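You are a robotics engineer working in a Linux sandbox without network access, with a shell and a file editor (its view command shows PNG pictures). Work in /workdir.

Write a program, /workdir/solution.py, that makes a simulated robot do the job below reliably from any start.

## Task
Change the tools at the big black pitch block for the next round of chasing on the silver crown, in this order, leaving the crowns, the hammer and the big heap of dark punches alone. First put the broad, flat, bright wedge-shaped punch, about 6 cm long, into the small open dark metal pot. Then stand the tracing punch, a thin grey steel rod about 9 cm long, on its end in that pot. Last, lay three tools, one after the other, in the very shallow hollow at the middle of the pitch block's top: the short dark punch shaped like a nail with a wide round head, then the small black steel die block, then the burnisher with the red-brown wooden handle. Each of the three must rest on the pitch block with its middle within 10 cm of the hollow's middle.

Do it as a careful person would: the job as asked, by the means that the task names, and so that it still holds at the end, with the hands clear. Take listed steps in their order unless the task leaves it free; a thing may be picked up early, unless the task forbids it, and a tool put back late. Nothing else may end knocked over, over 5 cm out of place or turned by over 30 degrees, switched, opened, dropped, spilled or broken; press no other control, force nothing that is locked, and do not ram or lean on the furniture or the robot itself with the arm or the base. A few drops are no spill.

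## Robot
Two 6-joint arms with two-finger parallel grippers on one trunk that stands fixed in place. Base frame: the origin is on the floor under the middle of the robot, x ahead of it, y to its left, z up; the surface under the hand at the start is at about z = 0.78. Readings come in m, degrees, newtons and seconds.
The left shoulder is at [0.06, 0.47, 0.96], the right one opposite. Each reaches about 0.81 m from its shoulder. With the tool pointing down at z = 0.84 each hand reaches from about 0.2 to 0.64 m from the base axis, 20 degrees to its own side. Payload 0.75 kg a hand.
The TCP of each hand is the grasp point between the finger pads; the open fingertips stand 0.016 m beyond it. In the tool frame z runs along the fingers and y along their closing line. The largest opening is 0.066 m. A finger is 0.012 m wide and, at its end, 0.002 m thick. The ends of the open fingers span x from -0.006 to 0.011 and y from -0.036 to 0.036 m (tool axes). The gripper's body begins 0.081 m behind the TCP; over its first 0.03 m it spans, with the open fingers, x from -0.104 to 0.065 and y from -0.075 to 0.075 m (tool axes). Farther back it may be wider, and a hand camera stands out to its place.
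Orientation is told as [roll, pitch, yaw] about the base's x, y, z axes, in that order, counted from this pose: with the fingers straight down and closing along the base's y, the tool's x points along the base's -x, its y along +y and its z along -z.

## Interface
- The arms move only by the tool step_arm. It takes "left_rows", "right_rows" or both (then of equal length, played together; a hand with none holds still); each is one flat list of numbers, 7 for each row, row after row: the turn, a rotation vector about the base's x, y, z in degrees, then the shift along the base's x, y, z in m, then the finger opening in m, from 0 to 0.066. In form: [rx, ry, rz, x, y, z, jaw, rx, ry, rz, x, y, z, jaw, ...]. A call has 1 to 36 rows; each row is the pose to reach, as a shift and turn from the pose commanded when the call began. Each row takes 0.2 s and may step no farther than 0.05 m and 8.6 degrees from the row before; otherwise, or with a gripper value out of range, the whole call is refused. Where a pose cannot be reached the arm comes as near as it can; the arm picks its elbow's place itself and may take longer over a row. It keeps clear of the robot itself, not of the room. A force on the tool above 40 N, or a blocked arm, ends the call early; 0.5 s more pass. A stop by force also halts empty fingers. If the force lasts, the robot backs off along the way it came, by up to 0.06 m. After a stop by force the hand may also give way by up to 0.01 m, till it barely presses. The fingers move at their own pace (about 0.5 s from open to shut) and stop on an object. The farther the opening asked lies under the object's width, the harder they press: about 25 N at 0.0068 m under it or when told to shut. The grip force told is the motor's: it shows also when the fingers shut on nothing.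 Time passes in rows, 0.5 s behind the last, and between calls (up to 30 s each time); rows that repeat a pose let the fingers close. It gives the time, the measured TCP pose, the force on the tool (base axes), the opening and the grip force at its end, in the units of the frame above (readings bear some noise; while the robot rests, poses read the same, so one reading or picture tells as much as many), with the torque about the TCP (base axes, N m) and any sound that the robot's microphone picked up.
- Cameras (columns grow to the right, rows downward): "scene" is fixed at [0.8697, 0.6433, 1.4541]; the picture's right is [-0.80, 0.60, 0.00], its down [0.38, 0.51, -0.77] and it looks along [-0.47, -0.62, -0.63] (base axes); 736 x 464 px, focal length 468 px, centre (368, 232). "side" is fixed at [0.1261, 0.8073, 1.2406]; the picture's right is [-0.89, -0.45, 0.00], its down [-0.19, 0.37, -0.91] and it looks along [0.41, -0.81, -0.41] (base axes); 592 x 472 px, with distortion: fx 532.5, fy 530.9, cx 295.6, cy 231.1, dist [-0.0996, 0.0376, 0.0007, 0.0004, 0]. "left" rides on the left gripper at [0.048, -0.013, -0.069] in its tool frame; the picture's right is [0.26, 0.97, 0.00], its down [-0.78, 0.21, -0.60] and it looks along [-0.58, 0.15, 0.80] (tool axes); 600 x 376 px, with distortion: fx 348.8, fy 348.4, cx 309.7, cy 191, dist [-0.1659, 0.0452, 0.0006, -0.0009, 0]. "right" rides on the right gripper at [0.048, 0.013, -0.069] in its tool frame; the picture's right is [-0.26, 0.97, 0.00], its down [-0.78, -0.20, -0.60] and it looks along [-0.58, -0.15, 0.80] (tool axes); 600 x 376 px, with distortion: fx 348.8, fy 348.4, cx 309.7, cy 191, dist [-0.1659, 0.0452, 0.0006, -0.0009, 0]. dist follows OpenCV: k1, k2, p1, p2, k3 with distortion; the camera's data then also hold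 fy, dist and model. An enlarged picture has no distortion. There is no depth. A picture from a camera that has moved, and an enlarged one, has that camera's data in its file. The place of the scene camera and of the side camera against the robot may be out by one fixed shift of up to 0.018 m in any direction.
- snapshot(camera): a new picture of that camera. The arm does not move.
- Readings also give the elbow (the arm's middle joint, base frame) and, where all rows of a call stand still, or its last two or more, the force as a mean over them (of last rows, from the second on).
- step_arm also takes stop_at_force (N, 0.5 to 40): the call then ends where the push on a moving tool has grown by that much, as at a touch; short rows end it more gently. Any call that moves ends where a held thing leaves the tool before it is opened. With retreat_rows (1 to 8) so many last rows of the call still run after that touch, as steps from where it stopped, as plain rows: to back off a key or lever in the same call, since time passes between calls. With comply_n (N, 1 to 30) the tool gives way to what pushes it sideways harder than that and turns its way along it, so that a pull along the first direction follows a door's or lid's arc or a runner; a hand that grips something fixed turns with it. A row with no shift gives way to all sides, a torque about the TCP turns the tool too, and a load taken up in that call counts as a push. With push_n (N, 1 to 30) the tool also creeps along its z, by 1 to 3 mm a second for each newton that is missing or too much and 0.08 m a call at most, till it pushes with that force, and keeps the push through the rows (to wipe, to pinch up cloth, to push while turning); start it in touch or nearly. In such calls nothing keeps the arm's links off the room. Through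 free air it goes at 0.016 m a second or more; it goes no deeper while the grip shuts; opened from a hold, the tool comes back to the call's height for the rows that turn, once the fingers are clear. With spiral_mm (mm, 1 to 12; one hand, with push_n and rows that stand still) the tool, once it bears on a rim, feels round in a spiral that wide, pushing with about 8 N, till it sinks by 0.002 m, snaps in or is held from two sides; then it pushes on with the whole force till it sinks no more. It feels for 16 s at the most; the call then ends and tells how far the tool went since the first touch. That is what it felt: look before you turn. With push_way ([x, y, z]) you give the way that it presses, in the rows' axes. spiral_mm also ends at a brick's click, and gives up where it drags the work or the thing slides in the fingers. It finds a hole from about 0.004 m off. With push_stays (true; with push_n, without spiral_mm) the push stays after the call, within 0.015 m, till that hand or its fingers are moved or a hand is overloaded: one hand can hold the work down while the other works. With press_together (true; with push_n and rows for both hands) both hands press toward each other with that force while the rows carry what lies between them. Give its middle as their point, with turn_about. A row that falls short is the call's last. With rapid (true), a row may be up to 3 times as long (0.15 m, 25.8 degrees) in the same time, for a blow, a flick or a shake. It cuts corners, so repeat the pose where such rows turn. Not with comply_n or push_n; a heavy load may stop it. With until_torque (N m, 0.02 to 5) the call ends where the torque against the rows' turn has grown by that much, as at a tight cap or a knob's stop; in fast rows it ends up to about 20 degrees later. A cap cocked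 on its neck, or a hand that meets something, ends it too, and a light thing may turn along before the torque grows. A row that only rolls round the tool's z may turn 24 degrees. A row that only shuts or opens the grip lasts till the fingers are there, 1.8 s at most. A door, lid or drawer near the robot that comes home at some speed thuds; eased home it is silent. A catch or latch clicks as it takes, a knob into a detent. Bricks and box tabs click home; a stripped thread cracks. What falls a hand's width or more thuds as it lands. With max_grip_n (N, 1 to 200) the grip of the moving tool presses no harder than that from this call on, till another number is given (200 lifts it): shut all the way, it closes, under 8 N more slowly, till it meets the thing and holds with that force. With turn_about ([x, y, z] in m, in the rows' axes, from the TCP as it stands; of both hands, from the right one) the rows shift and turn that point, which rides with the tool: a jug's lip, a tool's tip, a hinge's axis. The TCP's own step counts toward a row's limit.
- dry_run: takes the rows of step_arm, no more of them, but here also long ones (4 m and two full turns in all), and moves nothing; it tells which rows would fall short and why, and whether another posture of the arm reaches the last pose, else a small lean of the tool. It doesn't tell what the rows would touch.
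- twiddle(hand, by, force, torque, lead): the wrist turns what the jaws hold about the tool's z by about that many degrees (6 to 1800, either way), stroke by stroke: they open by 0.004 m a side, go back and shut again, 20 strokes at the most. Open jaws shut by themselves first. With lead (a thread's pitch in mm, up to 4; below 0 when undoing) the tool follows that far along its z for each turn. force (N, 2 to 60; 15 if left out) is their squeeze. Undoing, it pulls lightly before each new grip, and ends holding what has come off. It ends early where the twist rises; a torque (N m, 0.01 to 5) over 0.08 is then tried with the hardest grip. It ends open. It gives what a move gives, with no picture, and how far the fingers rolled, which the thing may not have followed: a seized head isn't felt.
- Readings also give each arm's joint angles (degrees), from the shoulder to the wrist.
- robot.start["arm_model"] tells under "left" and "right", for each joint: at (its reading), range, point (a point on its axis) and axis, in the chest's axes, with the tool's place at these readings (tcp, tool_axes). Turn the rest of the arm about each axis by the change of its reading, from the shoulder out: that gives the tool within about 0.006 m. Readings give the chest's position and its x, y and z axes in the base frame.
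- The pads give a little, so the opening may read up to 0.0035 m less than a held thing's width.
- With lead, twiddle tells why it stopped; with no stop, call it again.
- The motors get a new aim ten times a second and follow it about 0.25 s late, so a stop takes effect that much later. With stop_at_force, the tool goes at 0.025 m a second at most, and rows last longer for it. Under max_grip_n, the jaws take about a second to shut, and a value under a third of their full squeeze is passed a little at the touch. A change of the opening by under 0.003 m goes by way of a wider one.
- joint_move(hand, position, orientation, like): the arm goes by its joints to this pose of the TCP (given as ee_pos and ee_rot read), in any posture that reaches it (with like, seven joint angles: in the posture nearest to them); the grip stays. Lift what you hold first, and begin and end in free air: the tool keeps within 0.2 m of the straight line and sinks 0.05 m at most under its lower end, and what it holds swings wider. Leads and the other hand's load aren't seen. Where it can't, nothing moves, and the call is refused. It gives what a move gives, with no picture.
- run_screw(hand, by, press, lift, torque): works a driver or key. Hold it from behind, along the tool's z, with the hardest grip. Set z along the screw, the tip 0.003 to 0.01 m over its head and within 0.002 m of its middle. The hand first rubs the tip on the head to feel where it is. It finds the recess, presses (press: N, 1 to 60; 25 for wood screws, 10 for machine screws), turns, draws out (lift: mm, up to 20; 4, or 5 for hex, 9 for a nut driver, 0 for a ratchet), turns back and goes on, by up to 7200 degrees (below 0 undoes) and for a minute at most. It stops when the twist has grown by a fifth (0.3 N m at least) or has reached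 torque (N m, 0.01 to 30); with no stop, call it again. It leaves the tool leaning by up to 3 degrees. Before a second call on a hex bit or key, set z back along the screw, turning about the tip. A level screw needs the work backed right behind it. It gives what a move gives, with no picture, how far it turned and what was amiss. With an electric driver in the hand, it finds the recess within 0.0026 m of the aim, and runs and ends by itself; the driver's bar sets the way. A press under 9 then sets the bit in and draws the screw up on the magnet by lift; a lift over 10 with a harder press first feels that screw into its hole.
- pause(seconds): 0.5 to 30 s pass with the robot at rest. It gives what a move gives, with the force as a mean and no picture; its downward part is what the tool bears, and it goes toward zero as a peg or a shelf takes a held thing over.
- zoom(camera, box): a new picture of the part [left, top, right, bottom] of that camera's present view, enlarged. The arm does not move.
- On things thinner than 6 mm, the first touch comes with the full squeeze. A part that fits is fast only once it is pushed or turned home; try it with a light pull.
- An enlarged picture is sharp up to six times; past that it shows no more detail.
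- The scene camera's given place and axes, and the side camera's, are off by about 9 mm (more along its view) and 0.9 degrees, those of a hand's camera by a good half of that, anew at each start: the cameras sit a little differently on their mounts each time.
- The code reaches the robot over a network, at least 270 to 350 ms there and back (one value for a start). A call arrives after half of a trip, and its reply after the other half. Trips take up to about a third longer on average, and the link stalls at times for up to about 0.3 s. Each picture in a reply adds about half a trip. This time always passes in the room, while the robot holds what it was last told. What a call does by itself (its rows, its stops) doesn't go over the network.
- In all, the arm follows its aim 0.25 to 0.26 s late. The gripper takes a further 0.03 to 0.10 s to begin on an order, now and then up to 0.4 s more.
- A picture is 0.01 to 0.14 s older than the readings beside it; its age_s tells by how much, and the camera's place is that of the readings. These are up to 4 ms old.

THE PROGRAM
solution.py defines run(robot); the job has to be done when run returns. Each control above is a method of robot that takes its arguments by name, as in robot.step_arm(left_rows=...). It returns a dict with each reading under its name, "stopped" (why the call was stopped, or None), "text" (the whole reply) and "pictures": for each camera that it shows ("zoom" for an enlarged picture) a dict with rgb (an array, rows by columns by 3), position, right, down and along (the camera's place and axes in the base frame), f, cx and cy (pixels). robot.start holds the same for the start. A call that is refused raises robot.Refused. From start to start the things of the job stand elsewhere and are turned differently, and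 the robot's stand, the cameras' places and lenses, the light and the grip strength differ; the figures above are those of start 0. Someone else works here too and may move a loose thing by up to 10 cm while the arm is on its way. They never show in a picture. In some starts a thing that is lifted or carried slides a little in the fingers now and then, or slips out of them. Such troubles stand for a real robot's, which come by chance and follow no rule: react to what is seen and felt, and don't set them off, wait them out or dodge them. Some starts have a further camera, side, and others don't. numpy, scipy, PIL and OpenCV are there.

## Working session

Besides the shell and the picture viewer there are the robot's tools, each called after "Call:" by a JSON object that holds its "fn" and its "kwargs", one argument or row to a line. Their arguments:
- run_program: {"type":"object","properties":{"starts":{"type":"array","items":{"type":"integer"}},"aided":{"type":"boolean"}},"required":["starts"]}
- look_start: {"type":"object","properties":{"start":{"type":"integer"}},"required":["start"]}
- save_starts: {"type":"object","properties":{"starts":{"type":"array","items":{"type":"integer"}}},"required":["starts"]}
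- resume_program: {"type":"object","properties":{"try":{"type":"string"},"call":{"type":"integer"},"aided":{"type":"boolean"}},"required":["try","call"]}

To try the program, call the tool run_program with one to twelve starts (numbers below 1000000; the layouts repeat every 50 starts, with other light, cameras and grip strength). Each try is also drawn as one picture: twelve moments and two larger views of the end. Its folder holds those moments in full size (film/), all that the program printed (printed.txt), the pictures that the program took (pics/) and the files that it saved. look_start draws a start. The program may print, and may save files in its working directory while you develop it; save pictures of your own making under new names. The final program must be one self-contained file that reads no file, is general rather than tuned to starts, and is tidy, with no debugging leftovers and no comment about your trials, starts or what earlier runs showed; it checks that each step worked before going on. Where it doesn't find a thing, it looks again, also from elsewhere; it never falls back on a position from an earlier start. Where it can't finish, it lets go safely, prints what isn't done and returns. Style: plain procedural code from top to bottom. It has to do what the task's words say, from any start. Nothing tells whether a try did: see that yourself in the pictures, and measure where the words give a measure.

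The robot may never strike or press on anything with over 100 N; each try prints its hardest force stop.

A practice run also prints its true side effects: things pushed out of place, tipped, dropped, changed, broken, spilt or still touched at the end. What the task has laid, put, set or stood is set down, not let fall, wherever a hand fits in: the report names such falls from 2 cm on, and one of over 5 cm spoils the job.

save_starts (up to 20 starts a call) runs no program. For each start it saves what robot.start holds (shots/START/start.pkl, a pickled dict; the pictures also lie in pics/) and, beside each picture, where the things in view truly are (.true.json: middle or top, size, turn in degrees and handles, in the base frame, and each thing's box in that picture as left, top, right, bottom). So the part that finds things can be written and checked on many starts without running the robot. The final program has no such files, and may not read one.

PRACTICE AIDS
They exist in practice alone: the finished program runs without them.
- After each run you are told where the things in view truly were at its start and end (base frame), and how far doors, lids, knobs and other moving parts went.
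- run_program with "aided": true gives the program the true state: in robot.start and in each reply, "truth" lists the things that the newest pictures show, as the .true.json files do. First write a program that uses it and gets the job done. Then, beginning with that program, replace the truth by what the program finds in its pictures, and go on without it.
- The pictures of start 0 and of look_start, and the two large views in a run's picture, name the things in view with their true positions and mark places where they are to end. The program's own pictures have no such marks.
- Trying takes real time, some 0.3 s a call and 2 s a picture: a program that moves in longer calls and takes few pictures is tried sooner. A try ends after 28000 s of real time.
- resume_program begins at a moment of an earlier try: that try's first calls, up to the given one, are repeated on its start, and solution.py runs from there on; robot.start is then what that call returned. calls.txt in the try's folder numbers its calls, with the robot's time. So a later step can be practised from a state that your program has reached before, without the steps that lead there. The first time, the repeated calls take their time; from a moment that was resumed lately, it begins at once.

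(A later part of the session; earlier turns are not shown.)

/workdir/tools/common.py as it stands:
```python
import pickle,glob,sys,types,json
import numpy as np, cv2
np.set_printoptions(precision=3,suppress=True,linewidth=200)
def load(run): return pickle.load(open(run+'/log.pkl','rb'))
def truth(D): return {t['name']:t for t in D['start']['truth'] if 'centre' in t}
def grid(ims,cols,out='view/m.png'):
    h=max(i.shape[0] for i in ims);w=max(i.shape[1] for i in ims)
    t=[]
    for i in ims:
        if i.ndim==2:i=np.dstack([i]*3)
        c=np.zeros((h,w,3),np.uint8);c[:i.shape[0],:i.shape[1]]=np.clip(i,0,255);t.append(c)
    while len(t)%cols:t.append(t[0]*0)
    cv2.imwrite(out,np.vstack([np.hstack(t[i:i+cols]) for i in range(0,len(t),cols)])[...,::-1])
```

```bash
cd /workdir && cat src/c_plan.py src/d_scene.py
```

```text
# ---------------------------------------------------------------- room for the hand

HAND_BODY = np.transpose(combinations([-0.104, -0.05, 0.01, 0.065], [-0.075, -0.025, 0.025, 0.075], [-0.081, -0.15]))
HAND_BODY = np.r_[HAND_BODY, [[0.052, 0, -0.06]]]


def fingertip_corners(jaw):
    return FINGERTIP + np.transpose(combinations([-0.005, 0.005], [-jaw / 2 - 0.002, jaw / 2 + 0.002], [0]))


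def carried(pos, axes, points):
    """Points that ride with the tool, in the base frame."""
    return pos[..., None, :] + points @ back(axes)


def held_points(held):
    return held.pos + surface_points(held.name) @ held.axes.T


def surface_points(name):
    rings = SHAPES[name]
    if name == "burnisher":
        rings = np.r_[rings, [rings[-1] * (0, 0.2, 0.2) + (0.078, 0, -0.005)]]
    steps = [np.linspace(a, b, int(length(a[0] - b[0]) / 0.008) + 2) for a, b in zip(rings[:-1, ::2], rings[1:, ::2])]
    return np.concatenate(steps).reshape(-1, 3)


def headroom(job, points):
    """How far the lowest of some points stays above the block, the pot with its punches, and flat things on the bench."""
    if job.block is None:
        return points[..., 2].min(-1) - 0.87
    roof = np.where(inside_block(job.block, points) > -0.012, 0.859, 0.802)
    if "pot" in job.things:
        roof = np.where(length(points[..., :2] - job.things["pot"].pose[:2]) < 0.055, 0.865, roof)
    return (points[..., 2] - roof).min(-1)


def obstacles(job, near, but):
    """Points on the block's sides and on the loose things around a place."""
    angles = np.arange(0, 360, 2.0)
    radii = np.interp(angles, np.linspace(0, 360, len(BLOCK_RADII)), BLOCK_RADII)[:, None] - BLOCK_INSETS[:4]
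    clouds = [placed(turn("z", angles)[:, None, :, 0] * radii[..., None] + BLOCK_LEVELS[:4, None] * UP, job.block).reshape(-1, 3), job.specks]
    clouds += [placed(surface_points(name), thing.pose) for name, thing in job.things.items() if name != but]
    clouds += [job.things["pot"].pose[:3] + stance.points for stance in job.potted.values()]
    points = np.concatenate(clouds)
    return points[length(points - near) < 0.2]


def hand_gap(pos, axes, jaw, points):
    """How far the fingers and the hand's body stay from obstacle points."""
    x, y, z = np.moveaxis((points - pos[..., None, :]) @ axes, -1, 0)
    behind = FINGERTIP[2] - z
    outside = lambda *sides: length(np.maximum(np.stack(sides, -1), 0)) + np.minimum(np.max(sides, 0), 0)
    fingers = outside(-behind, np.abs(x - FINGERTIP[0]) - 0.005 - 0.25 * behind, np.abs(y) - jaw / 2 - 0.002 - 0.45 * behind, behind - 0.1)
    body = outside(z + 0.081, x - 0.065, -0.104 - x, np.abs(y) - 0.075, -0.25 - z)
    return np.minimum(fingers, body - 0.005).min(-1, initial=1.0)


def shortfall(value, wanted, least):
    """A cost that is nil from the wanted value up, 1 at the least one, and endless below it."""
    return np.where(value < least, np.inf, (np.maximum(wanted - value, 0) / (wanted - least)) ** 2)


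def reach_cost(arm, *poses):
    """The cost of some poses that follow each other closely, by the joints' room."""
    qs = np.array([inverse(arm, pos, axes) for pos, axes in poses])
    return np.where(np.ptp(qs, axis=0).max(-1) < 90, shortfall(joint_margin(qs).min(0), 14, 0), np.inf)


def hand_cost(job, pos, axes, jaw, points):
    return (3 * shortfall(hand_gap(pos, axes, jaw, points), 0.018, 0.002)
            + shortfall(headroom(job, carried(pos, axes, HAND_BODY)), 0.02, 0.002))


def cheapest(costs, count):
    order = np.argsort(costs)[:count]
    return order[np.isfinite(costs[order])]


def travel(job, arm, pos, axes, jaw=None):
    """Goes up, across and down to a pose, as high as the hand and its load need."""
    points = np.r_[HAND_BODY, fingertip_corners(JAW_OPEN), held_points(arm.held) if arm.held else np.zeros((0, 3))]
    share = np.linspace(0, 1, 31)[:, None]

    def upright(at, facing):
        lift = np.clip(0.88 - carried(at, facing, points)[:, 2].min(), 0, 0.11)
        return np.clip(inverse(arm, at + share[::5] * lift * UP, facing), JOINT_LOW - 4, JOINT_HIGH + 4)

    rise, sink = upright(arm.pos, arm.axes), upright(pos, axes)[::-1]
    for bump in range(0, 33, 2):
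        across = rise[-1] + share * (sink[0] - rise[-1]) + np.sin(np.pi * share) * [0, bump, 0, 0, 0, 0]
        room = headroom(job, carried(*forward(arm, across), points))
        if room.min() >= min(room[0], room[-1], 0.025) - 0.003:
            break
    return follow(arm, np.r_[rise[1:], across[1:], sink[1:]], jaw, 0.025 if arm.held else 0.04)


def park(job, arm):
    """Takes an arm to its own side, clear of the bench and of the other arm."""
    pos = arm.shoulder + (0.27, -0.03 * arm.side, 0.08)
    if length(arm.pos - pos) > 0.03:
        travel(job, arm, pos, tool_axes(0, 10))


def free_way(job, arm):
    park(job, job.arms[arm is job.arms[0]])


def viewpoint(job, arm, target, distance, roll=None):
    """The cost and the pose of the best place from which the hand's camera looks steeply at a target."""
    outward = np.degrees(np.arctan2(*(target - arm.shoulder)[1::-1]))
    heading, tilt, rolls = combinations(outward + np.arange(-60, 61, 20), np.arange(-20, 56, 7.5), np.arange(-160, 181, 20))
    axes = tool_axes(heading, tilt, rolls)
    sight = axes @ ((-0.28, 0.07 * arm.side, 0.96) if arm.held else (-0.47, 0.12 * arm.side, 0.87))
    pos = target - distance * sight - axes @ arm.camera_pos
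    q = inverse(arm, pos, axes)
    cost = (5 * (1 + sight[:, 2]) + np.abs(q - arm.q).max(-1) / 150 + shortfall(joint_margin(q), 12, 0)
            + shortfall(headroom(job, carried(pos, axes, np.r_[HAND_BODY, fingertip_corners(JAW_OPEN)])), 0.04, 0.02)
            + shortfall(length(pos[:, :2]), 0.33, 0.27) + (0 if roll is None else np.abs(q[:, 5] - roll) / 25))
    best = np.argmin(cost)
    return cost[best], pos[best], axes[best]


def look_at(job, arm, target, distance, roll=None):
    """Takes a view of a target, from farther off where there is no room. Returns None if it is out of reach."""
    for farther in (0, 0.06, 0.14):
        cost, pos, axes = viewpoint(job, arm, np.array(target), distance + farther, roll)
        if np.isfinite(cost):
            free_way(job, arm)
            travel(job, arm, pos, axes, None if arm.held else JAW_OPEN)
            return take_view(arm)
    return None


# ---------------------------------------------------------------- where things are

ERROR_SPREAD = np.array([1.2, 0.8, 0.9, 2.5, 1.6, 2.2, 0.5, 0.5, 0.5, 1.0, 0.7, 1.5])


def rest_height(job, name, point):
    return float(ground(job.block, point)) - SHAPES[name][..., 2].min()


def off_sight(view, seen, point):
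    """How far a point lies from the line of sight through a seen one."""
    return length(np.cross(point[:3] - view.pos, seen[:3] - view.pos)) / length(seen[:3] - view.pos)


def note(job, name, match, gate):
    """Adds a sighting to a thing's record; a thing that is not where it was gets a new record."""
    thing, view, pose = job.things.get(name), match.view, match.pose
    if thing is None or off_sight(view, pose, thing.pose) > gate:
        z = rest_height(job, name, pose[:3])
        thing = job.things[name] = SimpleNamespace(name=name, pose=np.r_[onto(view, pose[:3], z), z, pose[3]], sightings=[])
        job.records.append(thing)
    thing.sightings.append(SimpleNamespace(view=view, score=match.score, place=(pose[:3] - view.pos) @ view.axes,
                                           way=turn("z", pose[3])[:, 0] @ view.axes))


def calibrate(job):
    """Finds the errors of the arms, and the places of the things, with which all lines of sight meet."""
    seen = [[(i, s) for i, thing in enumerate(job.records) for s in thing.sightings if s.view.arm is arm] for arm in job.arms]
    seen = [(np.array([i for i, _ in pairs], int), np.reshape([s.view.told for _, s in pairs], (-1, 6)),
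             np.reshape([s.place for _, s in pairs], (-1, 3))) for pairs in seen]
    heights = np.array([rest_height(job, thing.name, thing.pose[:3]) for thing in job.records])
    doubts = np.array([0.0008 if ground(job.block, thing.pose[:3]) == BENCH else 0.005 for thing in job.records])
    usual = np.array([[-20, 70, 95, 0, 65, 0], [0, 50, 70, 0, 45, 0], [20, 70, 95, 0, 65, 0]])

    def misfit(values):
        places = values[24:].reshape(-1, 3) / 1000
        terms = [(places[:, 2] - heights) / doubts]
        for arm, errors, (index, told, local) in zip(job.arms, values[:24].reshape(2, 12), seen):
            pos, axes = camera_pose(arm, told, errors)
            expected, distance = turned(back(axes), places[index] - pos), length(local)[:, None]
            terms += [(expected[:, :2] * local[:, 2:] / expected[:, 2:] - local[:, :2]) / (0.0005 + 0.003 * distance),
                      (length(expected) / distance[:, 0] - 1) / 0.07, errors / ERROR_SPREAD,
                      (forward(arm, usual + errors[:6])[0] - forward(arm, usual)[0]) / 0.007]
        return np.concatenate([term.ravel() for term in terms])

    values = np.concatenate([arm.errors for arm in job.arms] + [thing.pose[:3] * 1000 for thing in job.records])
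    for loss in ("soft_l1", "cauchy"):
        values = least_squares(misfit, values, loss=loss, f_scale=2.0, ftol=1e-3, max_nfev=20).x
    for arm, errors in zip(job.arms, values[:24].reshape(2, 12)):
        arm.errors = errors
        correct_arm(arm)
    for thing, place in zip(job.records, values[24:].reshape(-1, 3) / 1000):
        settle_pose(thing, place)


def settle_pose(thing, place):
    """Sets a thing on its newest line of sight, with its tip the way that most sightings say."""
    ways = []
    for sighting in thing.sightings:
        pos, axes = camera_pose(sighting.view.arm, sighting.view.told, sighting.view.arm.errors)
        ways.append(axes @ sighting.way * sighting.score ** 4 / length(sighting.place))
    sight = axes @ sighting.place / length(sighting.place)
    way = ways[-1] * np.sign(np.sum(ways, 0) @ ways[-1])
    thing.pose = np.r_[pos + sight * (sight @ (place - pos)), np.degrees(np.arctan2(way[1], way[0]))]


def spot_of(job, name, match):
    return onto(match.view, match.pose[:3], rest_height(job, name, match.pose[:3]))


def seek(job, view, name, centre, half):
    """The fair matches of a thing in a view around a place, on the bench or on the block, the best first."""
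    grounds = [False]
    if job.block is not None and name != "pot":
        inside = inside_block(job.block, np.asarray(centre))
        grounds = [on_block for on_block in (False, True) if (inside if on_block else -inside) > -half]
    matches = [match for on_block in grounds for match in detect(job.block, view, name, on_block, centre, half)]
    return sorted((match for match in matches if is_fair(name, match, half > 0.08)), key=lambda match: -match.score)


def is_fair(name, match, wide):
    if name == "pot":
        return match.score > 0.5 and match.alone > (0.5 if wide else 0.35)
    return match.score > 0.62 and match.seen > (0.85 if wide else 0.7) and (match.alone > 0.6 or not wide)


def is_another(job, name, match):
    """Whether a match lies on another thing, or another of the steel tools fits it better."""
    if name in ("pot", "burnisher"):
        return False
    middle = match.pose[:3]
    for other, thing in job.things.items():
        if other in ("pot", "burnisher") and min(off_sight(match.view, middle, p) for p in placed(surface_points(other), thing.pose)) < 0.008:
            return True
    rivals = [rival for other in SHAPES if other not in (name, "pot", "burnisher", *job.potted)
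              for rival in seek(job, match.view, other, spot_of(job, name, match), 0.015)]
    return any(rival.score > match.score and off_sight(match.view, middle, rival.pose) < 0.025 for rival in rivals)


def survey(job):
    """Looks over the bench with both hands, calibrates them on what they see, and finds the block and the tools."""
    over_bench, over_block = [], []
    for arm in job.arms[::-1]:
        spots = [(0.44, 0.1, 0), (0.64, 0.1, 0), (0.55, 0.08, 80), (0.48, 0.1, 150), (0.64, 0.1, -80), (0.5, 0.08, -150)]
        views = [look_at(job, arm, (x, arm.shoulder[1] - y * arm.side, BENCH), 0.34, roll * arm.side) for x, y, roll in spots]
        views = [view for view in views if view]
        find_fingertips(arm, views)
        over_bench += views
        spots = [(0.5, 0.04, 0.42, -150), (0.48, 0.05, 0.3, -60), (0.5, 0.0, 0.36, 20)]
        over_block += filter(None, [look_at(job, arm, (x, y * arm.side, BLOCK_TOP), far, roll * arm.side) for x, y, far, roll in spots])
    for names, on_block, views in ((("burnisher", "pot", "nail punch", "die block"), False, over_bench),
                                   (("broad punch", "tracing punch"), True, over_block)):
        for name in names:
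            first_sightings(job, name, on_block, views)
        if job.records:
            calibrate(job)
        for view in over_bench + over_block:
            correct_view(view)
        job.block = find_block(over_bench + over_block, job.block)
    job.specks = find_specks(job.block, over_block)


def first_sightings(job, name, on_block, views):
    """Takes the place at which the most views agree on a thing."""
    matches = [match for view in views for match in
               detect(job.block, view, name, on_block, (0.55, 0 if on_block else view.arm.shoulder[1] * 0.85), 0.27) if is_fair(name, match, True)]
    matches.sort(key=lambda match: -match.score)
    spots = [spot_of(job, name, match) for match in matches]
    groups = [{id(match.view): match for match, at in zip(matches[::-1], spots[::-1]) if length(at - spot) < 0.045} for spot in spots]
    groups = [sorted(group.values(), key=lambda match: -match.score) for group in groups]
    for group in sorted(groups, key=lambda group: -sum(match.score - 0.55 for match in group)):
        if not is_another(job, name, group[0]):
            for match in group:
                note(job, name, match, np.inf)
            return


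def see(job, view, name):
    """Finds a thing in a view at or near its last place and brings its pose up to date. Returns whether it was there."""
    place = job.things[name].pose
    for half in (0.02, 0.13) if view else ():
        for match in sorted(seek(job, view, name, place, half), key=lambda match: off_sight(view, match.pose, place) > 0.008):
            if off_sight(view, match.pose, place) < 0.008 or not is_another(job, name, match):
                note(job, name, match, 0.01)
                calibrate(job)
                return True
    return False


def arm_for(job, place):
    return min(job.arms, key=lambda arm: length(arm.shoulder[:2] - place[:2]))


def search(job, name, last_place):
    """Looks for a thing, first around its last place and then all over. Returns whether a close look confirmed it."""
    spots = np.transpose(combinations([0.4, 0.62], [-0.55, -0.35, -0.12, 0.12, 0.35, 0.52]))
    spots = spots[np.argsort(length(spots - last_place[:2]))]
    dismissed = np.zeros((0, 2))
    for count, spot in enumerate([last_place[:2], last_place[:2], *spots]):
        arm = arm_for(job, spot)
        view = look_at(job, arm, np.r_[spot, ground(job.block, spot)], 0.3, (-120, 0)[count % 2] * arm.side)
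        for match in seek(job, view, name, spot, 0.2)[:3] if view else ():
            place = spot_of(job, name, match)
            if length(dismissed - place).min(initial=1) < 0.015 or is_another(job, name, match):
                continue
            close = look_at(job, arm_for(job, place), np.r_[place, match.pose[2]], 0.19)
            for second in seek(job, close, name, place, 0.02)[:1] if close else ():
                if second.score > 0.7 and not is_another(job, name, second):
                    note(job, name, second, 0)
                    calibrate(job)
                    return True
            dismissed = np.r_[dismissed, [place]]
    return False
```

```bash
cd /workdir && cat src/e_job.py; cat exp/dbg.py; cat exp/e5.py
```

```text
# ---------------------------------------------------------------- choosing grips and places

# Where along a tool it is gripped, how wide the jaws come for it, and how wide they part to let it go.
GRIPS = {"broad punch": (-0.020, 0.034, 0.026), "tracing punch": (-0.028, 0.026, 0.028), "nail punch": (0.001, 0.028, 0.023),
         "die block": (0.0, 0.04, 0.032), "burnisher": (-0.02, 0.036, 0.027)}
# How far from the pot's middle a punch's foot is set, and by how many degrees it then leans toward the wall.
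FEEL_STEP = 0.0025
STANCES = {"broad punch": (0.008, 10), "tracing punch": (0.016, 9)}


def leans(thing):
    return len(thing.pose) > 4


def grip_pose(thing, axes, jaw):
    """The TCP that has the fingertips on the ground on both sides of a lying thing's grip."""
    grip = placed(np.array([GRIPS[thing.name][0], 0, 0]), thing.pose)
    tip_z = thing.pose[2] + SHAPES[thing.name][..., 2].min() - carried(np.zeros(3), axes, fingertip_corners(jaw) - FINGERTIP)[..., 2].min(-1)
    depth = 0.005 if leans(thing) else ((tip_z - grip[2]) / axes[..., 2, 2])[..., None]
    return grip + axes[..., 2] * depth - axes @ FINGERTIP


def hover_pose(pos, axes):
    return pos + 0.016 * UP - 0.075 * axes[..., 2] + 0.02 * axes[..., 0], axes


def hold_of(thing, pos, axes):
    """A thing's pose in the tool frame, once the closing fingers have centred and squared it."""
    lying = axes.T @ turn("zy", *thing.pose[3:])
    side = np.abs(lying[1, :2]).argmax()
    squared = Rotation.align_vectors([[0, np.sign(lying[1, side]), 0]], [lying[:, side]])[0].as_matrix() @ lying
    grip = np.array([GRIPS[thing.name][0], 0, 0])
    return SimpleNamespace(name=thing.name, axes=squared, pos=(placed(grip, thing.pose) - pos) @ axes * (1, 0, 1) - squared @ grip)


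def plan_pick(job, name, plan_put, arms):
    """The arm and the tool axes for picking a thing up so that it can be put down well, or None."""
    thing, jaw = job.things[name], GRIPS[name][1]
    quarter, skew, side, tilt, roll = combinations(range(0, 360, 90 if name == "die block" else 180), [-20, 0, 20] if name == "nail punch" else [0],
                                                   [-20, -10, 0, 10, 20], range(0, 52, 6), [0, 180])
    axes = turn("zxyz", thing.pose[3] + quarter + skew, side, -tilt, roll) @ TOOL_DOWN
    pos = grip_pose(thing, axes, jaw)
    points = obstacles(job, thing.pose[:3], name)
    plans = []
    for arm in arms:
        costs = (skew / 15) ** 2 + (side / 8) ** 2 + (tilt / 60) ** 2 + 0.2 * (quarter % 180 > 0) + reach_cost(arm, (pos, axes), hover_pose(pos, axes))
        some = cheapest(costs, 250)
        costs = costs[some] + hand_cost(job, pos[some], axes[some], jaw, points)
        for i in cheapest(costs, 60):
            if plans and costs[i] > min(plan.cost for plan in plans):
                break
            put = plan_put(job, arm, hold_of(thing, pos[some[i]], axes[some[i]]))
            if put:
                plans.append(SimpleNamespace(cost=costs[i] + put.cost, arm=arm, axes=axes[some[i]]))
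    return min(plans, key=lambda plan: plan.cost, default=None)


def pot_view_pose(pos, axes):
    return pos + 0.035 * UP - 0.1 * axes[..., 2], axes


def plan_standing(job, arm, held):
    """The pose that stands a held punch on its tip in the pot, leaning toward a free part of the wall, or None."""
    pot, (foot, lean) = job.things["pot"].pose[:3], STANCES[held.name]
    way, spin = combinations(range(0, 360, 10), [-20, 0, 20, 160, 180, 200])
    standing = turn("zyx", way, 90 + lean, spin)
    tip = SHAPES[held.name][-1].mean(0)
    axes = standing @ (held.axes @ turn("y", np.degrees(np.arctan2(-tip[2], tip[0])))).T
    feet = pot - POT_DEPTH * UP + foot * turn("z", way)[:, :, 0]
    pos = feet - axes @ (held.pos + held.axes @ tip)
    costs = (reach_cost(arm, (pos, axes), (pos + 0.065 * UP, axes), pot_view_pose(pos, axes))
             + 2 * np.sin(np.radians(spin)) ** 2 + np.where((axes[:, 2, 0] > 0) & (axes[:, 2, 2] < -0.4), 0, 3))
    for other in job.potted.values():
        costs += 8 * shortfall(np.abs((way - other.way + 180) % 360 - 180), 180, 80)
    some = cheapest(costs, 60)
    costs = costs[some] + hand_cost(job, pos[some], axes[some], GRIPS[held.name][2], obstacles(job, pot, held.name))
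    return next((SimpleNamespace(cost=costs[i], pos=pos[some[i]], axes=axes[some[i]], way=way[some[i]]) for i in cheapest(costs, 1)), None)


def plan_laying(job, arm, held):
    """The pose that lays a held tool on a free spot of the hollow, or None."""
    across, along, yaw, pitch = combinations(np.arange(-0.03, 0.031, 0.01), np.arange(-0.06, 0.071, 0.01), range(0, 360, 15),
                                             [0] if held.name == "burnisher" else [-14, 0, 14])
    axes = turn("z", yaw) @ held.axes.T @ turn("y", pitch)
    spots = placed(np.c_[across, along, np.full(len(yaw), HOLLOW)], job.block)
    own, jaw = held_points(held), GRIPS[held.name][2]
    pos = spots - axes @ held.pos
    pos[:, 2] = HOLLOW - (axes[:, 2] @ np.r_[own, fingertip_corners(0.015)].T).min(1)
    wanted = job.block[:2] + (0, arm.side * (0.04 if held.name == "burnisher" else 0.03))
    costs = (length(spots[:, :2] - wanted) / 0.05) ** 2 + (across / 0.05) ** 2 + (pitch / 16) ** 2 + reach_cost(arm, (pos, axes), (pos + 0.04 * UP, axes))
    points = obstacles(job, spots[0], held.name)
    points = points[inside_block(job.block, points) > 0.03]
    some = cheapest(costs, 500)
    gaps = cKDTree(np.r_[points[:, :2], [[9, 9]]]).query(carried(pos[some], axes[some], own[::3])[..., :2])[0].min(1)
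    costs = costs[some] + 4 * shortfall(gaps, 0.028, 0.005)
    some, costs = some[cheapest(costs, 60)], costs[cheapest(costs, 60)]
    costs = costs + hand_cost(job, pos[some], axes[some], jaw, points)
    return next((SimpleNamespace(cost=costs[i], pos=pos[some[i]], axes=axes[some[i]]) for i in cheapest(costs, 1)), None)


# ---------------------------------------------------------------- picking up and putting down

def feel_down(arm, pos, axes, above, beyond):
    """Lowers the tool past a pose in small steps till it bears on something, and eases off. Returns whether it does.

    No joint turns back on the way, so that friction stays the same and a growing lag or force means a touch.
    """
    step = inverse(arm, pos - FEEL_STEP * UP, axes) - inverse(arm, pos, axes)
    go_straight(arm, pos + above * UP, axes, step=0.012)
    lags, pushes = [], []
    for height in np.arange(above, -beyond, -FEEL_STEP)[1:]:
        aim = arm.sent + step
        aim[0] += np.clip(0.5 * (inverse(arm, pos + height * UP, axes)[0] - arm.q[0]), -0.1, 0.1)
        if not send(arm, aim[None], arm.jaw):
            return arm.pos[2] < pos[2] + above - FEEL_STEP
        lags.append(arm.pos[2] - pos[2] - height)
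        pushes.append(arm.push)
        if len(lags) > 2 and (lags[-1] - np.median(lags[:-2]) > 0.0055 or pushes[-1] - max(np.median(pushes[:-2]), 5) > 6):
            relax(arm)
            return True
    return False


def still_holds(arm):
    """Whether the load is still between the fingers; forgets it if not."""
    if arm.held and arm.width < 0.0015:
        print("The %s slipped out of the fingers." % arm.held.name)
        arm.held = None
    return arm.held is not None


def pick_up(job, name, plan_put):
    """Finds a tool and lifts it. Returns the arm that holds it, or None."""
    last_place = job.block
    for attempt in range(8):
        if name not in job.things and not search(job, name, job.lost_at.get(name, last_place)):
            return None
        plan = plan_pick(job, name, plan_put, job.arms)
        last_place = job.things[name].pose
        arm = plan.arm if plan else arm_for(job, last_place)
        if not see(job, look_at(job, arm, last_place[:3], 0.2), name):
            forget(job, name, last_place)
            continue
        plan = plan_pick(job, name, plan_put, job.arms)
        if plan is None:
            return None
        if plan.arm is arm and grasp(job, arm, name, plan.axes, attempt % 2):
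            return arm
    return None


def forget(job, name, place):
    job.things.pop(name, None)
    job.lost_at[name] = np.array(place)


def grasp(job, arm, name, axes, trusting):
    """Hovers, makes sure that the thing still lies there, and grips it with the fingertips on the ground."""
    jaw, planned = GRIPS[name][1], job.things[name].pose
    travel(job, arm, *hover_pose(grip_pose(job.things[name], axes, jaw), axes), JAW_OPEN)
    if not (see(job, take_view(arm), name) or trusting) or length(job.things[name].pose[:3] - planned[:3]) > 0.01:
        return False
    thing = job.things[name]
    pos = grip_pose(thing, axes, jaw)
    if go_straight(arm, pos + 0.032 * UP, axes, jaw) and feel_down(arm, pos, axes, 0.014, 0.018):
        held = hold_of(thing, arm.pos, arm.axes)
        set_jaw(arm, 0.0)
        if arm.width > 0.0025:
            arm.held = held
            forget(job, name, thing.pose)
            go_straight(arm, arm.pos + 0.04 * UP, axes, step=0.012)
            if still_holds(arm):
                return True
    set_jaw(arm, jaw)
    go_straight(arm, *hover_pose(pos, axes))
    return False


def carry(job, arm, pos, axes, straight=False):
    """Moves a held thing to a pose. Returns whether it got there; notes where the thing was lost if it did not."""
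    name = arm.held.name
    for _ in range(3):
        arrived = go_straight(arm, pos, axes, step=0.015) if straight else travel(job, arm, pos, axes)
        if not arrived:
            set_jaw(arm, 0.0)
        if not still_holds(arm):
            forget(job, name, arm.pos)
            return False
        if arrived:
            return True
    return False


def let_go(arm):
    set_jaw(arm, max(GRIPS[arm.held.name][2], arm.width + 0.008))
    arm.held = None
    go_straight(arm, arm.pos + 0.012 * UP - 0.05 * arm.axes[:, 2], arm.axes, step=0.012)


def put_in_pot(job, arm):
    """Stands the held punch in the pot. Returns whether it was set down there."""
    held = arm.held
    for _ in range(5):
        planned, plan = job.things["pot"].pose, plan_standing(job, arm, held)
        if plan is None or not carry(job, arm, *pot_view_pose(plan.pos, plan.axes)):
            return False
        if not see(job, take_view(arm), "pot") and not see(job, look_at(job, arm, planned[:3], 0.36), "pot"):
            return False
        shift = job.things["pot"].pose[:3] - planned[:3]
        if length(shift) < 0.012:
            break
    else:
        return False
    pos = plan.pos + shift
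    if not carry(job, arm, pos + 0.065 * UP, plan.axes, True):
        return False
    if not feel_down(arm, pos, plan.axes, 0.015, 0.018):
        return False
    job.potted[held.name] = SimpleNamespace(way=plan.way, points=carried(arm.pos, arm.axes, held_points(held)) - job.things["pot"].pose[:3])
    let_go(arm)
    look_at(job, arm, job.things["pot"].pose[:3], 0.18)
    return True


def lay_in_hollow(job, arm):
    """Lays the held tool in the hollow. Returns whether it is seen resting there afterwards."""
    held, plan = arm.held, plan_laying(job, arm, arm.held)
    if plan is None or not carry(job, arm, plan.pos + 0.05 * UP, plan.axes) or not feel_down(arm, plan.pos, plan.axes, 0.028, 0.018):
        return False
    middle, way = arm.pos + arm.axes @ held.pos, arm.axes @ held.axes[:, 0]
    job.things[held.name] = SimpleNamespace(name=held.name, pose=np.r_[middle, np.degrees(np.arctan2(way[1], way[0]))], sightings=[])
    job.records.append(job.things[held.name])
    let_go(arm)
    see(job, look_at(job, arm, middle, 0.2), held.name)
    return True


STEPS = [("broad punch", plan_standing, put_in_pot), ("tracing punch", plan_standing, put_in_pot),
         ("nail punch", plan_laying, lay_in_hollow), ("die block", plan_laying, lay_in_hollow), ("burnisher", plan_laying, lay_in_hollow)]


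def run(robot):
    job = SimpleNamespace(arms=[make_arm(robot, "left"), make_arm(robot, "right")], block=None, things={}, records=[], potted={},
                          lost_at={}, specks=np.zeros((0, 3)))
    survey(job)
    for name, plan_put, put in STEPS:
        for _ in range(4):
            arm = pick_up(job, name, plan_put)
            if arm is None or put(job, arm) or arm.held:
                break
        if arm is None or arm.held:
            print("Not done:", name)
            return
    for arm in job.arms:
        park(job, arm)


# ======== dev wrapper
import pickle,time,functools,traceback
_run=run
_out=open('trace.txt','w');_print=print
def print(*a,**k): _print(*a,**k,file=_out,flush=True)
_N={'pot':'punch pot','broad punch':'broad punch','tracing punch':'tracing punch','nail punch':'doming punch','die block':'steel die block','burnisher':'burnisher'}
_log=[];_S=SimpleNamespace(n=0,clock=0,truth={},depth=0,job=None)
def _f(v): return np.array2string(np.asarray(v,float),precision=1,suppress_small=True,max_line_width=300)
def _mm(p): return _f(np.r_[np.array(p[:3])*1000,p[3:]])
def _trace(name,show=lambda r,*a,**k:''):
    fn=globals()[name]
    @functools.wraps(fn)
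    def w(*a,**k):
        t=time.process_time();_S.depth+=1
        try: r=fn(*a,**k)
        finally: _S.depth-=1
        try: s=show(r,*a,**k)
        except Exception as e: s='ERR %r'%e
        print('#%3d t%5.0f %s%s -> %s %s (cpu %.1f)'%(_S.n,_S.clock,' '*_S.depth,name,r if isinstance(r,(bool,np.bool_,str)) or r is None else 'obj',s,time.process_time()-t));return r
    globals()[name]=w
def _thing(job,name):
    if name not in job.things: return name+' unknown'
    th=job.things[name];s='%s %s sc %s'%(name,_mm(th.pose),' '.join('%.2f'%x.score for x in th.sightings[-3:]))
    t=_S.truth.get(_N[name])
    return s+_true(name)
def _true(name):
    t=_S.truth.get(_N[name])
    return ' | true %s y%.0f t%.0f #%d'%(_mm(t['centre']),t['yaw'],t.get('tilt',0),t['n']) if t else ''
def _held(arm):
    if not arm.held: return ''
    h=arm.held;w=arm.axes@h.axes[:,0]
    return ' held %s y%.0f t%.0f'%(_mm(arm.pos+arm.axes@h.pos),np.degrees(np.arctan2(w[1],w[0])),-np.degrees(np.arcsin(w[2])))+_true(h.name)
def _ax(axes):
    z=axes[:,2];return 'tilt %.0f head %.0f y.z %.2f x.z %.2f'%(np.degrees(np.arccos(-z[2])),np.degrees(np.arctan2(z[1],z[0])),axes[2,1],axes[2,0])
def run(robot):
    class W:
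        start=robot.start;Refused=robot.Refused
        def __getattr__(s,k):
            fn=getattr(robot,k)
            def call(**kw):
                r=fn(**kw);_S.n+=1;_S.clock=r.get('clock',_S.clock)
                for t in r.get('truth') or []:
                    if 'centre' in t: _S.truth[t['name']]=dict(t,n=_S.n)
                if k in('snapshot','zoom'):
                    _log.append(dict(kind='snap',h=kw['camera'],pic=r['pictures'][kw['camera'] if k=='snapshot' else 'zoom'],tag=str(_S.n),truth=r.get('truth'),zoom=k=='zoom',
                        arms={a.name:dict(errors=a.errors.copy(),width=a.width,camera_pos=a.camera_pos,held=a.held) for a in (_S.job.arms if _S.job else [])}))
                else:
                    _log.append(dict(kind=k,n=_S.n,r={a:b for a,b in r.items() if a not in('pictures',)}))
                    if r.get('stopped'): print('   STOP',_S.n,r['stopped'])
                    if 'sound' in r['text'] or 'hear' in r['text']: print('   SOUND',_S.n,[l for l in r['text'].split('\n') if 'sound' in l or 'hear' in l])
                return r
            return call
    def sv(r,job):
        return '\n'+'\n'.join('      '+_thing(job,n) for n in job.things)+'\n      block %s specks %d errors %s %s'%(_mm(job.block),len(job.specks),_f(job.arms[0].errors),_f(job.arms[1].errors))
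    _sv=survey
    def sv2(job): _S.job=job;return _sv(job)
    globals()['survey']=sv2
    _trace('survey',sv)
    _trace('see',lambda r,job,view,name,*a:_thing(job,name))
    _trace('search',lambda r,job,name,*a:_thing(job,name))
    _trace('plan_pick',lambda r,job,name,*a:'%s %s cost %.1f %s'%(name,r.arm.name,r.cost,_ax(r.axes)))
    _trace('feel_down',lambda r,arm,pos,axes,*a:'aim %s miss %s %s'%(_mm(pos),_mm(arm.pos-pos),_ax(axes))+_held(arm))
    _trace('grasp',lambda r,job,arm,name,*a:'%s w %.1f'%(name,arm.width*1000)+_held(arm))
    _trace('carry',lambda r,job,arm,pos,*a:'aim %s miss %s w %.1f'%(_mm(pos),_mm(arm.pos-pos),arm.width*1000)+_held(arm))
    for n in TRACE:
        if n in globals(): _trace(n)
    if 'STEPS' in globals():
        for i,st in enumerate(STEPS): STEPS[i]=tuple(globals().get(getattr(x,'__name__',''),x) if callable(x) else x for x in st)
    try: _run(W())
    except Exception: _print(traceback.format_exc());print(traceback.format_exc())
    finally:
        pickle.dump(dict(log=_log,start={k:v for k,v in robot.start.items() if k!='text'}),open('log.pkl','wb'))
        print('END clock',_S.clock,'calls',_S.n,'cpu %.0f'%time.process_time())
TRACE=['put_in_pot','lay_in_hollow','let_go']

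def _rod():
    t=_S.truth['tracing punch'];h=t['foot_top_z'][1]-t['foot_top_z'][0]
    p=t['tilt'] if t['tilt']<=90 else 180-t['tilt']
    if h<0.079: p=np.degrees(np.arcsin(min(h/0.0808,1)))-7
    return np.r_[t['centre'],t['yaw'],p]
def _rel():
    t=_S.truth['tracing punch'];p=np.array(_S.truth['punch pot']['centre']);c=np.array(t['centre']);d=(c-p)[:2]*1000
    return 'r%.0f a%.0f z%.0f y%.0f t%.0f'%(length(d),np.degrees(np.arctan2(d[1],d[0])),c[2]*1000,t['yaw'],t['tilt'])
def run(robot):
    job = SimpleNamespace(arms=[make_arm(robot, "left"), make_arm(robot, "right")], block=None, things={}, records=[], potted={},
                          lost_at={}, specks=np.zeros((0, 3)))
    survey(job)
    arm=pick_up(job,'broad punch',plan_standing);put_in_pot(job,arm)
    STANCES['tracing punch']=(0.0205,6.5);arm=pick_up(job,'tracing punch',plan_standing);name='tracing punch'
    STANCES[name]=(0.0205,6.5);plan=plan_standing(job,arm,arm.held);carry(job,arm,*pot_view_pose(plan.pos,plan.axes));see(job,take_view(arm),'pot')
    pot0=np.array(_S.truth['punch pot']['centre']);bias=job.things['pot'].pose[:3]-pot0;bias[2]=0;potp=job.things['pot'].pose.copy()
    for k in range(12):
        foot,lean,mode=VAR[k%len(VAR)]
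        STANCES[name]=(foot,lean)
        job.things['pot'].pose[:2]=potp[:2]+(np.array(_S.truth['punch pot']['centre'])-pot0)[:2]
        plan=plan_standing(job,arm,arm.held)
        if plan is None: print('no plan');break
        carry(job,arm,plan.pos+(0.065 if k==0 else 0.035)*UP,plan.axes,True)
        ok=feel_down(arm,plan.pos,plan.axes,0.015,0.018)
        before=_rel();z=arm.pos.copy();zax=arm.axes.copy()
        if k==0: take_view(arm)
        set_jaw(arm,0.028)
        s='TRIAL %2d %s %s way %d tilt %.0f: %s => %s hand %s'%(k,VAR[k%len(VAR)],ok,plan.way,np.degrees(np.arccos(-plan.axes[2,2])),before,_rel(),_f((arm.pos-z)*1000))
        if k==0: take_view(arm)
        go_straight(arm, arm.pos + 0.012 * UP - 0.05 * arm.axes[:, 2], arm.axes, step=0.012)
        print(s,'=>',_rel(),'broad',_S.truth['broad punch']['centre'],_S.truth['broad punch']['tilt'],'pot',_S.truth['punch pot']['centre'][:2])
        if k==0: take_view(arm)
        if _S.truth['tracing punch']['centre'][2]<0.8205: return
        go_straight(arm,z,zax,step=0.01);set_jaw(arm,0.0)
        t=_S.truth['tracing punch'];pp=t['tilt'] if t['tilt']<=90 else 180-t['tilt']
        arm.held=hold_of(SimpleNamespace(name=name,pose=np.r_[np.array(t['centre'])+bias,t['yaw'],pp-2]),arm.pos,arm.axes) if t['tilt']<=90 else None
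        if arm.held is None:
            arm.held=hold_of(SimpleNamespace(name=name,pose=np.r_[np.array(t['centre'])+bias,t['yaw'],pp-2]),arm.pos,arm.axes)
        go_straight(arm,arm.pos+0.035*UP,arm.axes,step=0.012)
        print('   regrasp w %.1f'%(arm.width*1000),_held(arm))
        if arm.width<0.003: return
VAR=[(0.0205,6.5,''),(0.019,7.5,''),(0.022,5,'')]
```

```bash
cd /workdir && cat tools/dev.py tools/tr.py tools/snaps.py tools/stance.py tools/t6.py; ls tools runs
```

```text
import sys;sys.path.insert(0,'tools')
from common import *
import time
for f in sorted(glob.glob('src/*.py')): exec(open(f).read())
NAMES={'pot':'punch pot','broad punch':'broad punch','tracing punch':'tracing punch','nail punch':'doming punch','die block':'steel die block','burnisher':'burnisher'}
class Fake:
    def __init__(s,start): s.start=start
    def joint_move(s,**k): return s.start
def old_views(run):
    D=load(run);rb=Fake(D['start']);arms={h:make_arm(rb,h) for h in('left','right')}
    V=[]
    for l in D['log']:
        if l['kind']=='snap':
            v=make_view(arms[l['h']],l['pic']);v.tag=l['tag'];V.append(v)
    T=truth(D);hol=np.array([t['top'] for t in D['start']['truth'] if t['name']=='pitch block hollow'][0])
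    return arms,V,T,hol
def outline(im,m,col=(255,0,0)):
    cs,_=cv2.findContours((m>.5).astype(np.uint8),cv2.RETR_LIST,cv2.CHAIN_APPROX_NONE);im=np.ascontiguousarray(np.clip(im,0,255).astype(np.uint8));cv2.drawContours(im,cs,-1,col,1);return im
def run_views(run):
    """views of a dbg run with the calibration that was current at the time"""
    D=load('runs/'+run);rb=Fake(D['start']);V={}
    for l in D['log']:
        if l['kind']=='snap' and not l.get('zoom') and l['h'] in('left','right'):
            arm=make_arm(rb,l['h']);a=l['arms'].get(l['h'])
            if a: arm.errors,arm.width,arm.camera_pos,arm.held=a['errors'],a['width'],a['camera_pos'],a['held']
            v=make_view(arm,l['pic']);v.truth={t['name']:t for t in l['truth'] or [] if 'centre' in t};v.tag=l['tag'];V[int(l['tag'])]=v
    hol=[t['top'] for t in D['start'].get('truth',[]) if t['name']=='pitch block hollow']
    return V,(np.r_[hol[0][:2],0,0] if hol else None),D
import sys;sys.path.insert(0,'tools')
from common import *
run,h,name,a,b=sys.argv[1:6]
D=load('runs/'+run)
for l in D['log']:
    n=l.get('n') or int(l['tag'])
    if int(a)<=n<=int(b):
        T=l['truth'] if l['kind']=='snap' else l['r'].get('truth')
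        t=[(t['centre'],t['yaw'],t.get('tilt'),t['foot_top_z']) for t in T or [] if any(x in t['name'] for x in name.split(',')) and 'centre' in t]
        if l['kind']=='snap': print(n,'snap',t)
        else: r=l['r'];print(n,r[h+'_ee_pos'],r[h+'_ft_force'],r[h+'_grip_width'],t,r['stopped'] or '')
import sys;sys.path.insert(0,'tools')
from common import *
D=load('runs/'+sys.argv[1]);S={l['tag']:l for l in D['log'] if l['kind']=='snap'}
tags=sys.argv[2:] 
if not tags: print(list(S)); sys.exit()
ims=[]
for t in tags:
    im=np.ascontiguousarray(S[t]['pic']['rgb']).copy();cv2.putText(im,t,(5,18),0,.6,(255,255,0),2);ims.append(im)
grid(ims,min(len(ims),3 if len(ims)>4 else 2))
import re,sys,glob,numpy as np
num=lambda s:np.array([float(x) for x in re.findall(r'-?\d+\.?\d*',s)])
for d in sys.argv[1:]:
    try: L=open(d+'/trace.txt').read().split('\n')
    except: continue
    pot=None
    for l in L:
        m=re.search(r'see -> True pot \[(.*?)\].*true \[(.*?)\]',l)
        if m: pot=(num(m[1])[:3],num(m[2]))
        m=re.search(r'feel_down -> (\w+) aim \[(.*?)\] miss \[(.*?)\] tilt (\d+) head (-?\d+).*held \[(.*?)\] y(-?\d+) t(\d\d+) \| true \[(.*?)\] y(-?\d+) t(\d+)',l)
        if m and pot and int(m[8])>50:
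            b=num(m[6])-pot[0];t=num(m[9])-pot[1]-[0,0,28];yaw=float(m[7]);R=np.array([[-np.cos(np.radians(yaw)),-np.sin(np.radians(yaw))],[np.sin(np.radians(yaw)),-np.cos(np.radians(yaw))]])
            print(d[5:],'rod' if b[2]>-15 else '   ',m[1],'tilt',m[4],'head',m[5],'way',(yaw+360)%360-180,'miss',np.r_[R@num(m[3])[:2],num(m[3])[2]].round(1),'believed',np.r_[R@b[:2],b[2]].round(1),'true-bel',np.r_[R@(t-b)[:2],(t-b)[2]].round(1),'t',m[8],m[11],'dyaw',(float(m[10])-yaw+180)%360-180)
exec(open('tools/dev.py').read())
np.set_printoptions(precision=0)
def truejob(s):
    d=pickle.load(open(f'shots/{s}/start.pkl','rb'));rb=Fake(d)
    T={t['name']:t for f in glob.glob(f'shots/{s}/pics/*.true.json') for t in json.load(open(f))['things'] if 'centre' in t}
    hol=[t for t in json.load(open(f'shots/{s}/pics/000_scene.true.json'))['things'] if t['name']=='pitch block hollow'][0]['top']
    job=SimpleNamespace(arms=[make_arm(rb,'left'),make_arm(rb,'right')],block=np.r_[hol[:2],0,0],things={},records=[],potted={},lost_at={})
    job.specks=np.array(hol)+[[-.011,.033+d,0] for d in(-.006,0,.006)]
    for n in SHAPES:
        t=T[NAMES[n]];job.things[n]=SimpleNamespace(name=n,pose=np.r_[t['centre'],t['yaw']])
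    job.things['pot'].pose[2]=.835
    return job
def desc(a): z=a[:,2];return '%4.0f/%2.0f/%s s%2.0f'%(np.degrees(np.arctan2(z[1],z[0])),np.degrees(np.arccos(-z[2])),'U' if a[2,0]>0 else 'D',np.degrees(np.arcsin(abs(a[2,1]))))
def dry(job,verbose=True):
    out=[]
    for name,pp,_ in STEPS:
        t=time.time();p=plan_pick(job,name,pp,job.arms);t=time.time()-t
        if not p: out.append('%s NONE'%name[:4]);job.things.pop(name);continue
        th=job.things.pop(name);pos=grip_pose(th,p.axes,GRIPS[name][1]);h=hold_of(th,pos,p.axes);put=pp(job,p.arm,h)
        s='%s %s %.1f+%.1f %s>%s'%(name[:4],p.arm.name[0],p.cost-put.cost,put.cost,desc(p.axes),desc(put.axes))
        if pp is plan_standing: job.potted[name]=SimpleNamespace(way=put.way,points=carried(put.pos,put.axes,held_points(h))-job.things['pot'].pose[:3]);s+=' w%d'%put.way
        else:
            m=put.pos+put.axes@h.pos;w=put.axes@h.axes[:,0];job.things[name]=SimpleNamespace(name=name,pose=np.r_[m,np.degrees(np.arctan2(w[1],w[0]))]);s+=str((m-job.block[:3])[:2]*1000)
        out.append(s+(' %.0fs'%t if t>3 else ''))
    return out
if __name__=='__main__':
    for s in map(int,sys.argv[1:]): print(s,' | '.join(dry(truejob(s))))
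runs:
002_start0
003_start0
003_start3
003_start4
004_start0
004_start1
004_start12
004_start2
004_start7
004_start9
005_start19
006_start0
006_start1
006_start2
006_start7
007_start7
008_start7
009_start0
010_start13
010_start16
010_start18
010_start3
010_start4
010_start5
010_start52
010_start9
011_start0
012_start0
012_start1
013_start2
013_start3
013_start4
013_start5
013_start6
013_start7
013_start8
013_start9
014_start2
014_start9
015_start2
015_start9
016_start0
016_start2
016_start9
017_start2
017_start7
017_start9

tools:
an1.py
an10.py
an11.py
an12.py
an13.py
an2.py
an3.py
an4.py
an5.py
an6.py
an7.py
an8.py
an9.py
build.sh
common.py
dev.py
kin.py
mont.py
old_a.py
old_b.py
pnp.py
snaps.py
stance.py
summ.py
t1.py
t2.py
t3.py
t4.py
t5.py
t6.py
t7.py
toy.py
toy2.py
tr.py
v1.py
```

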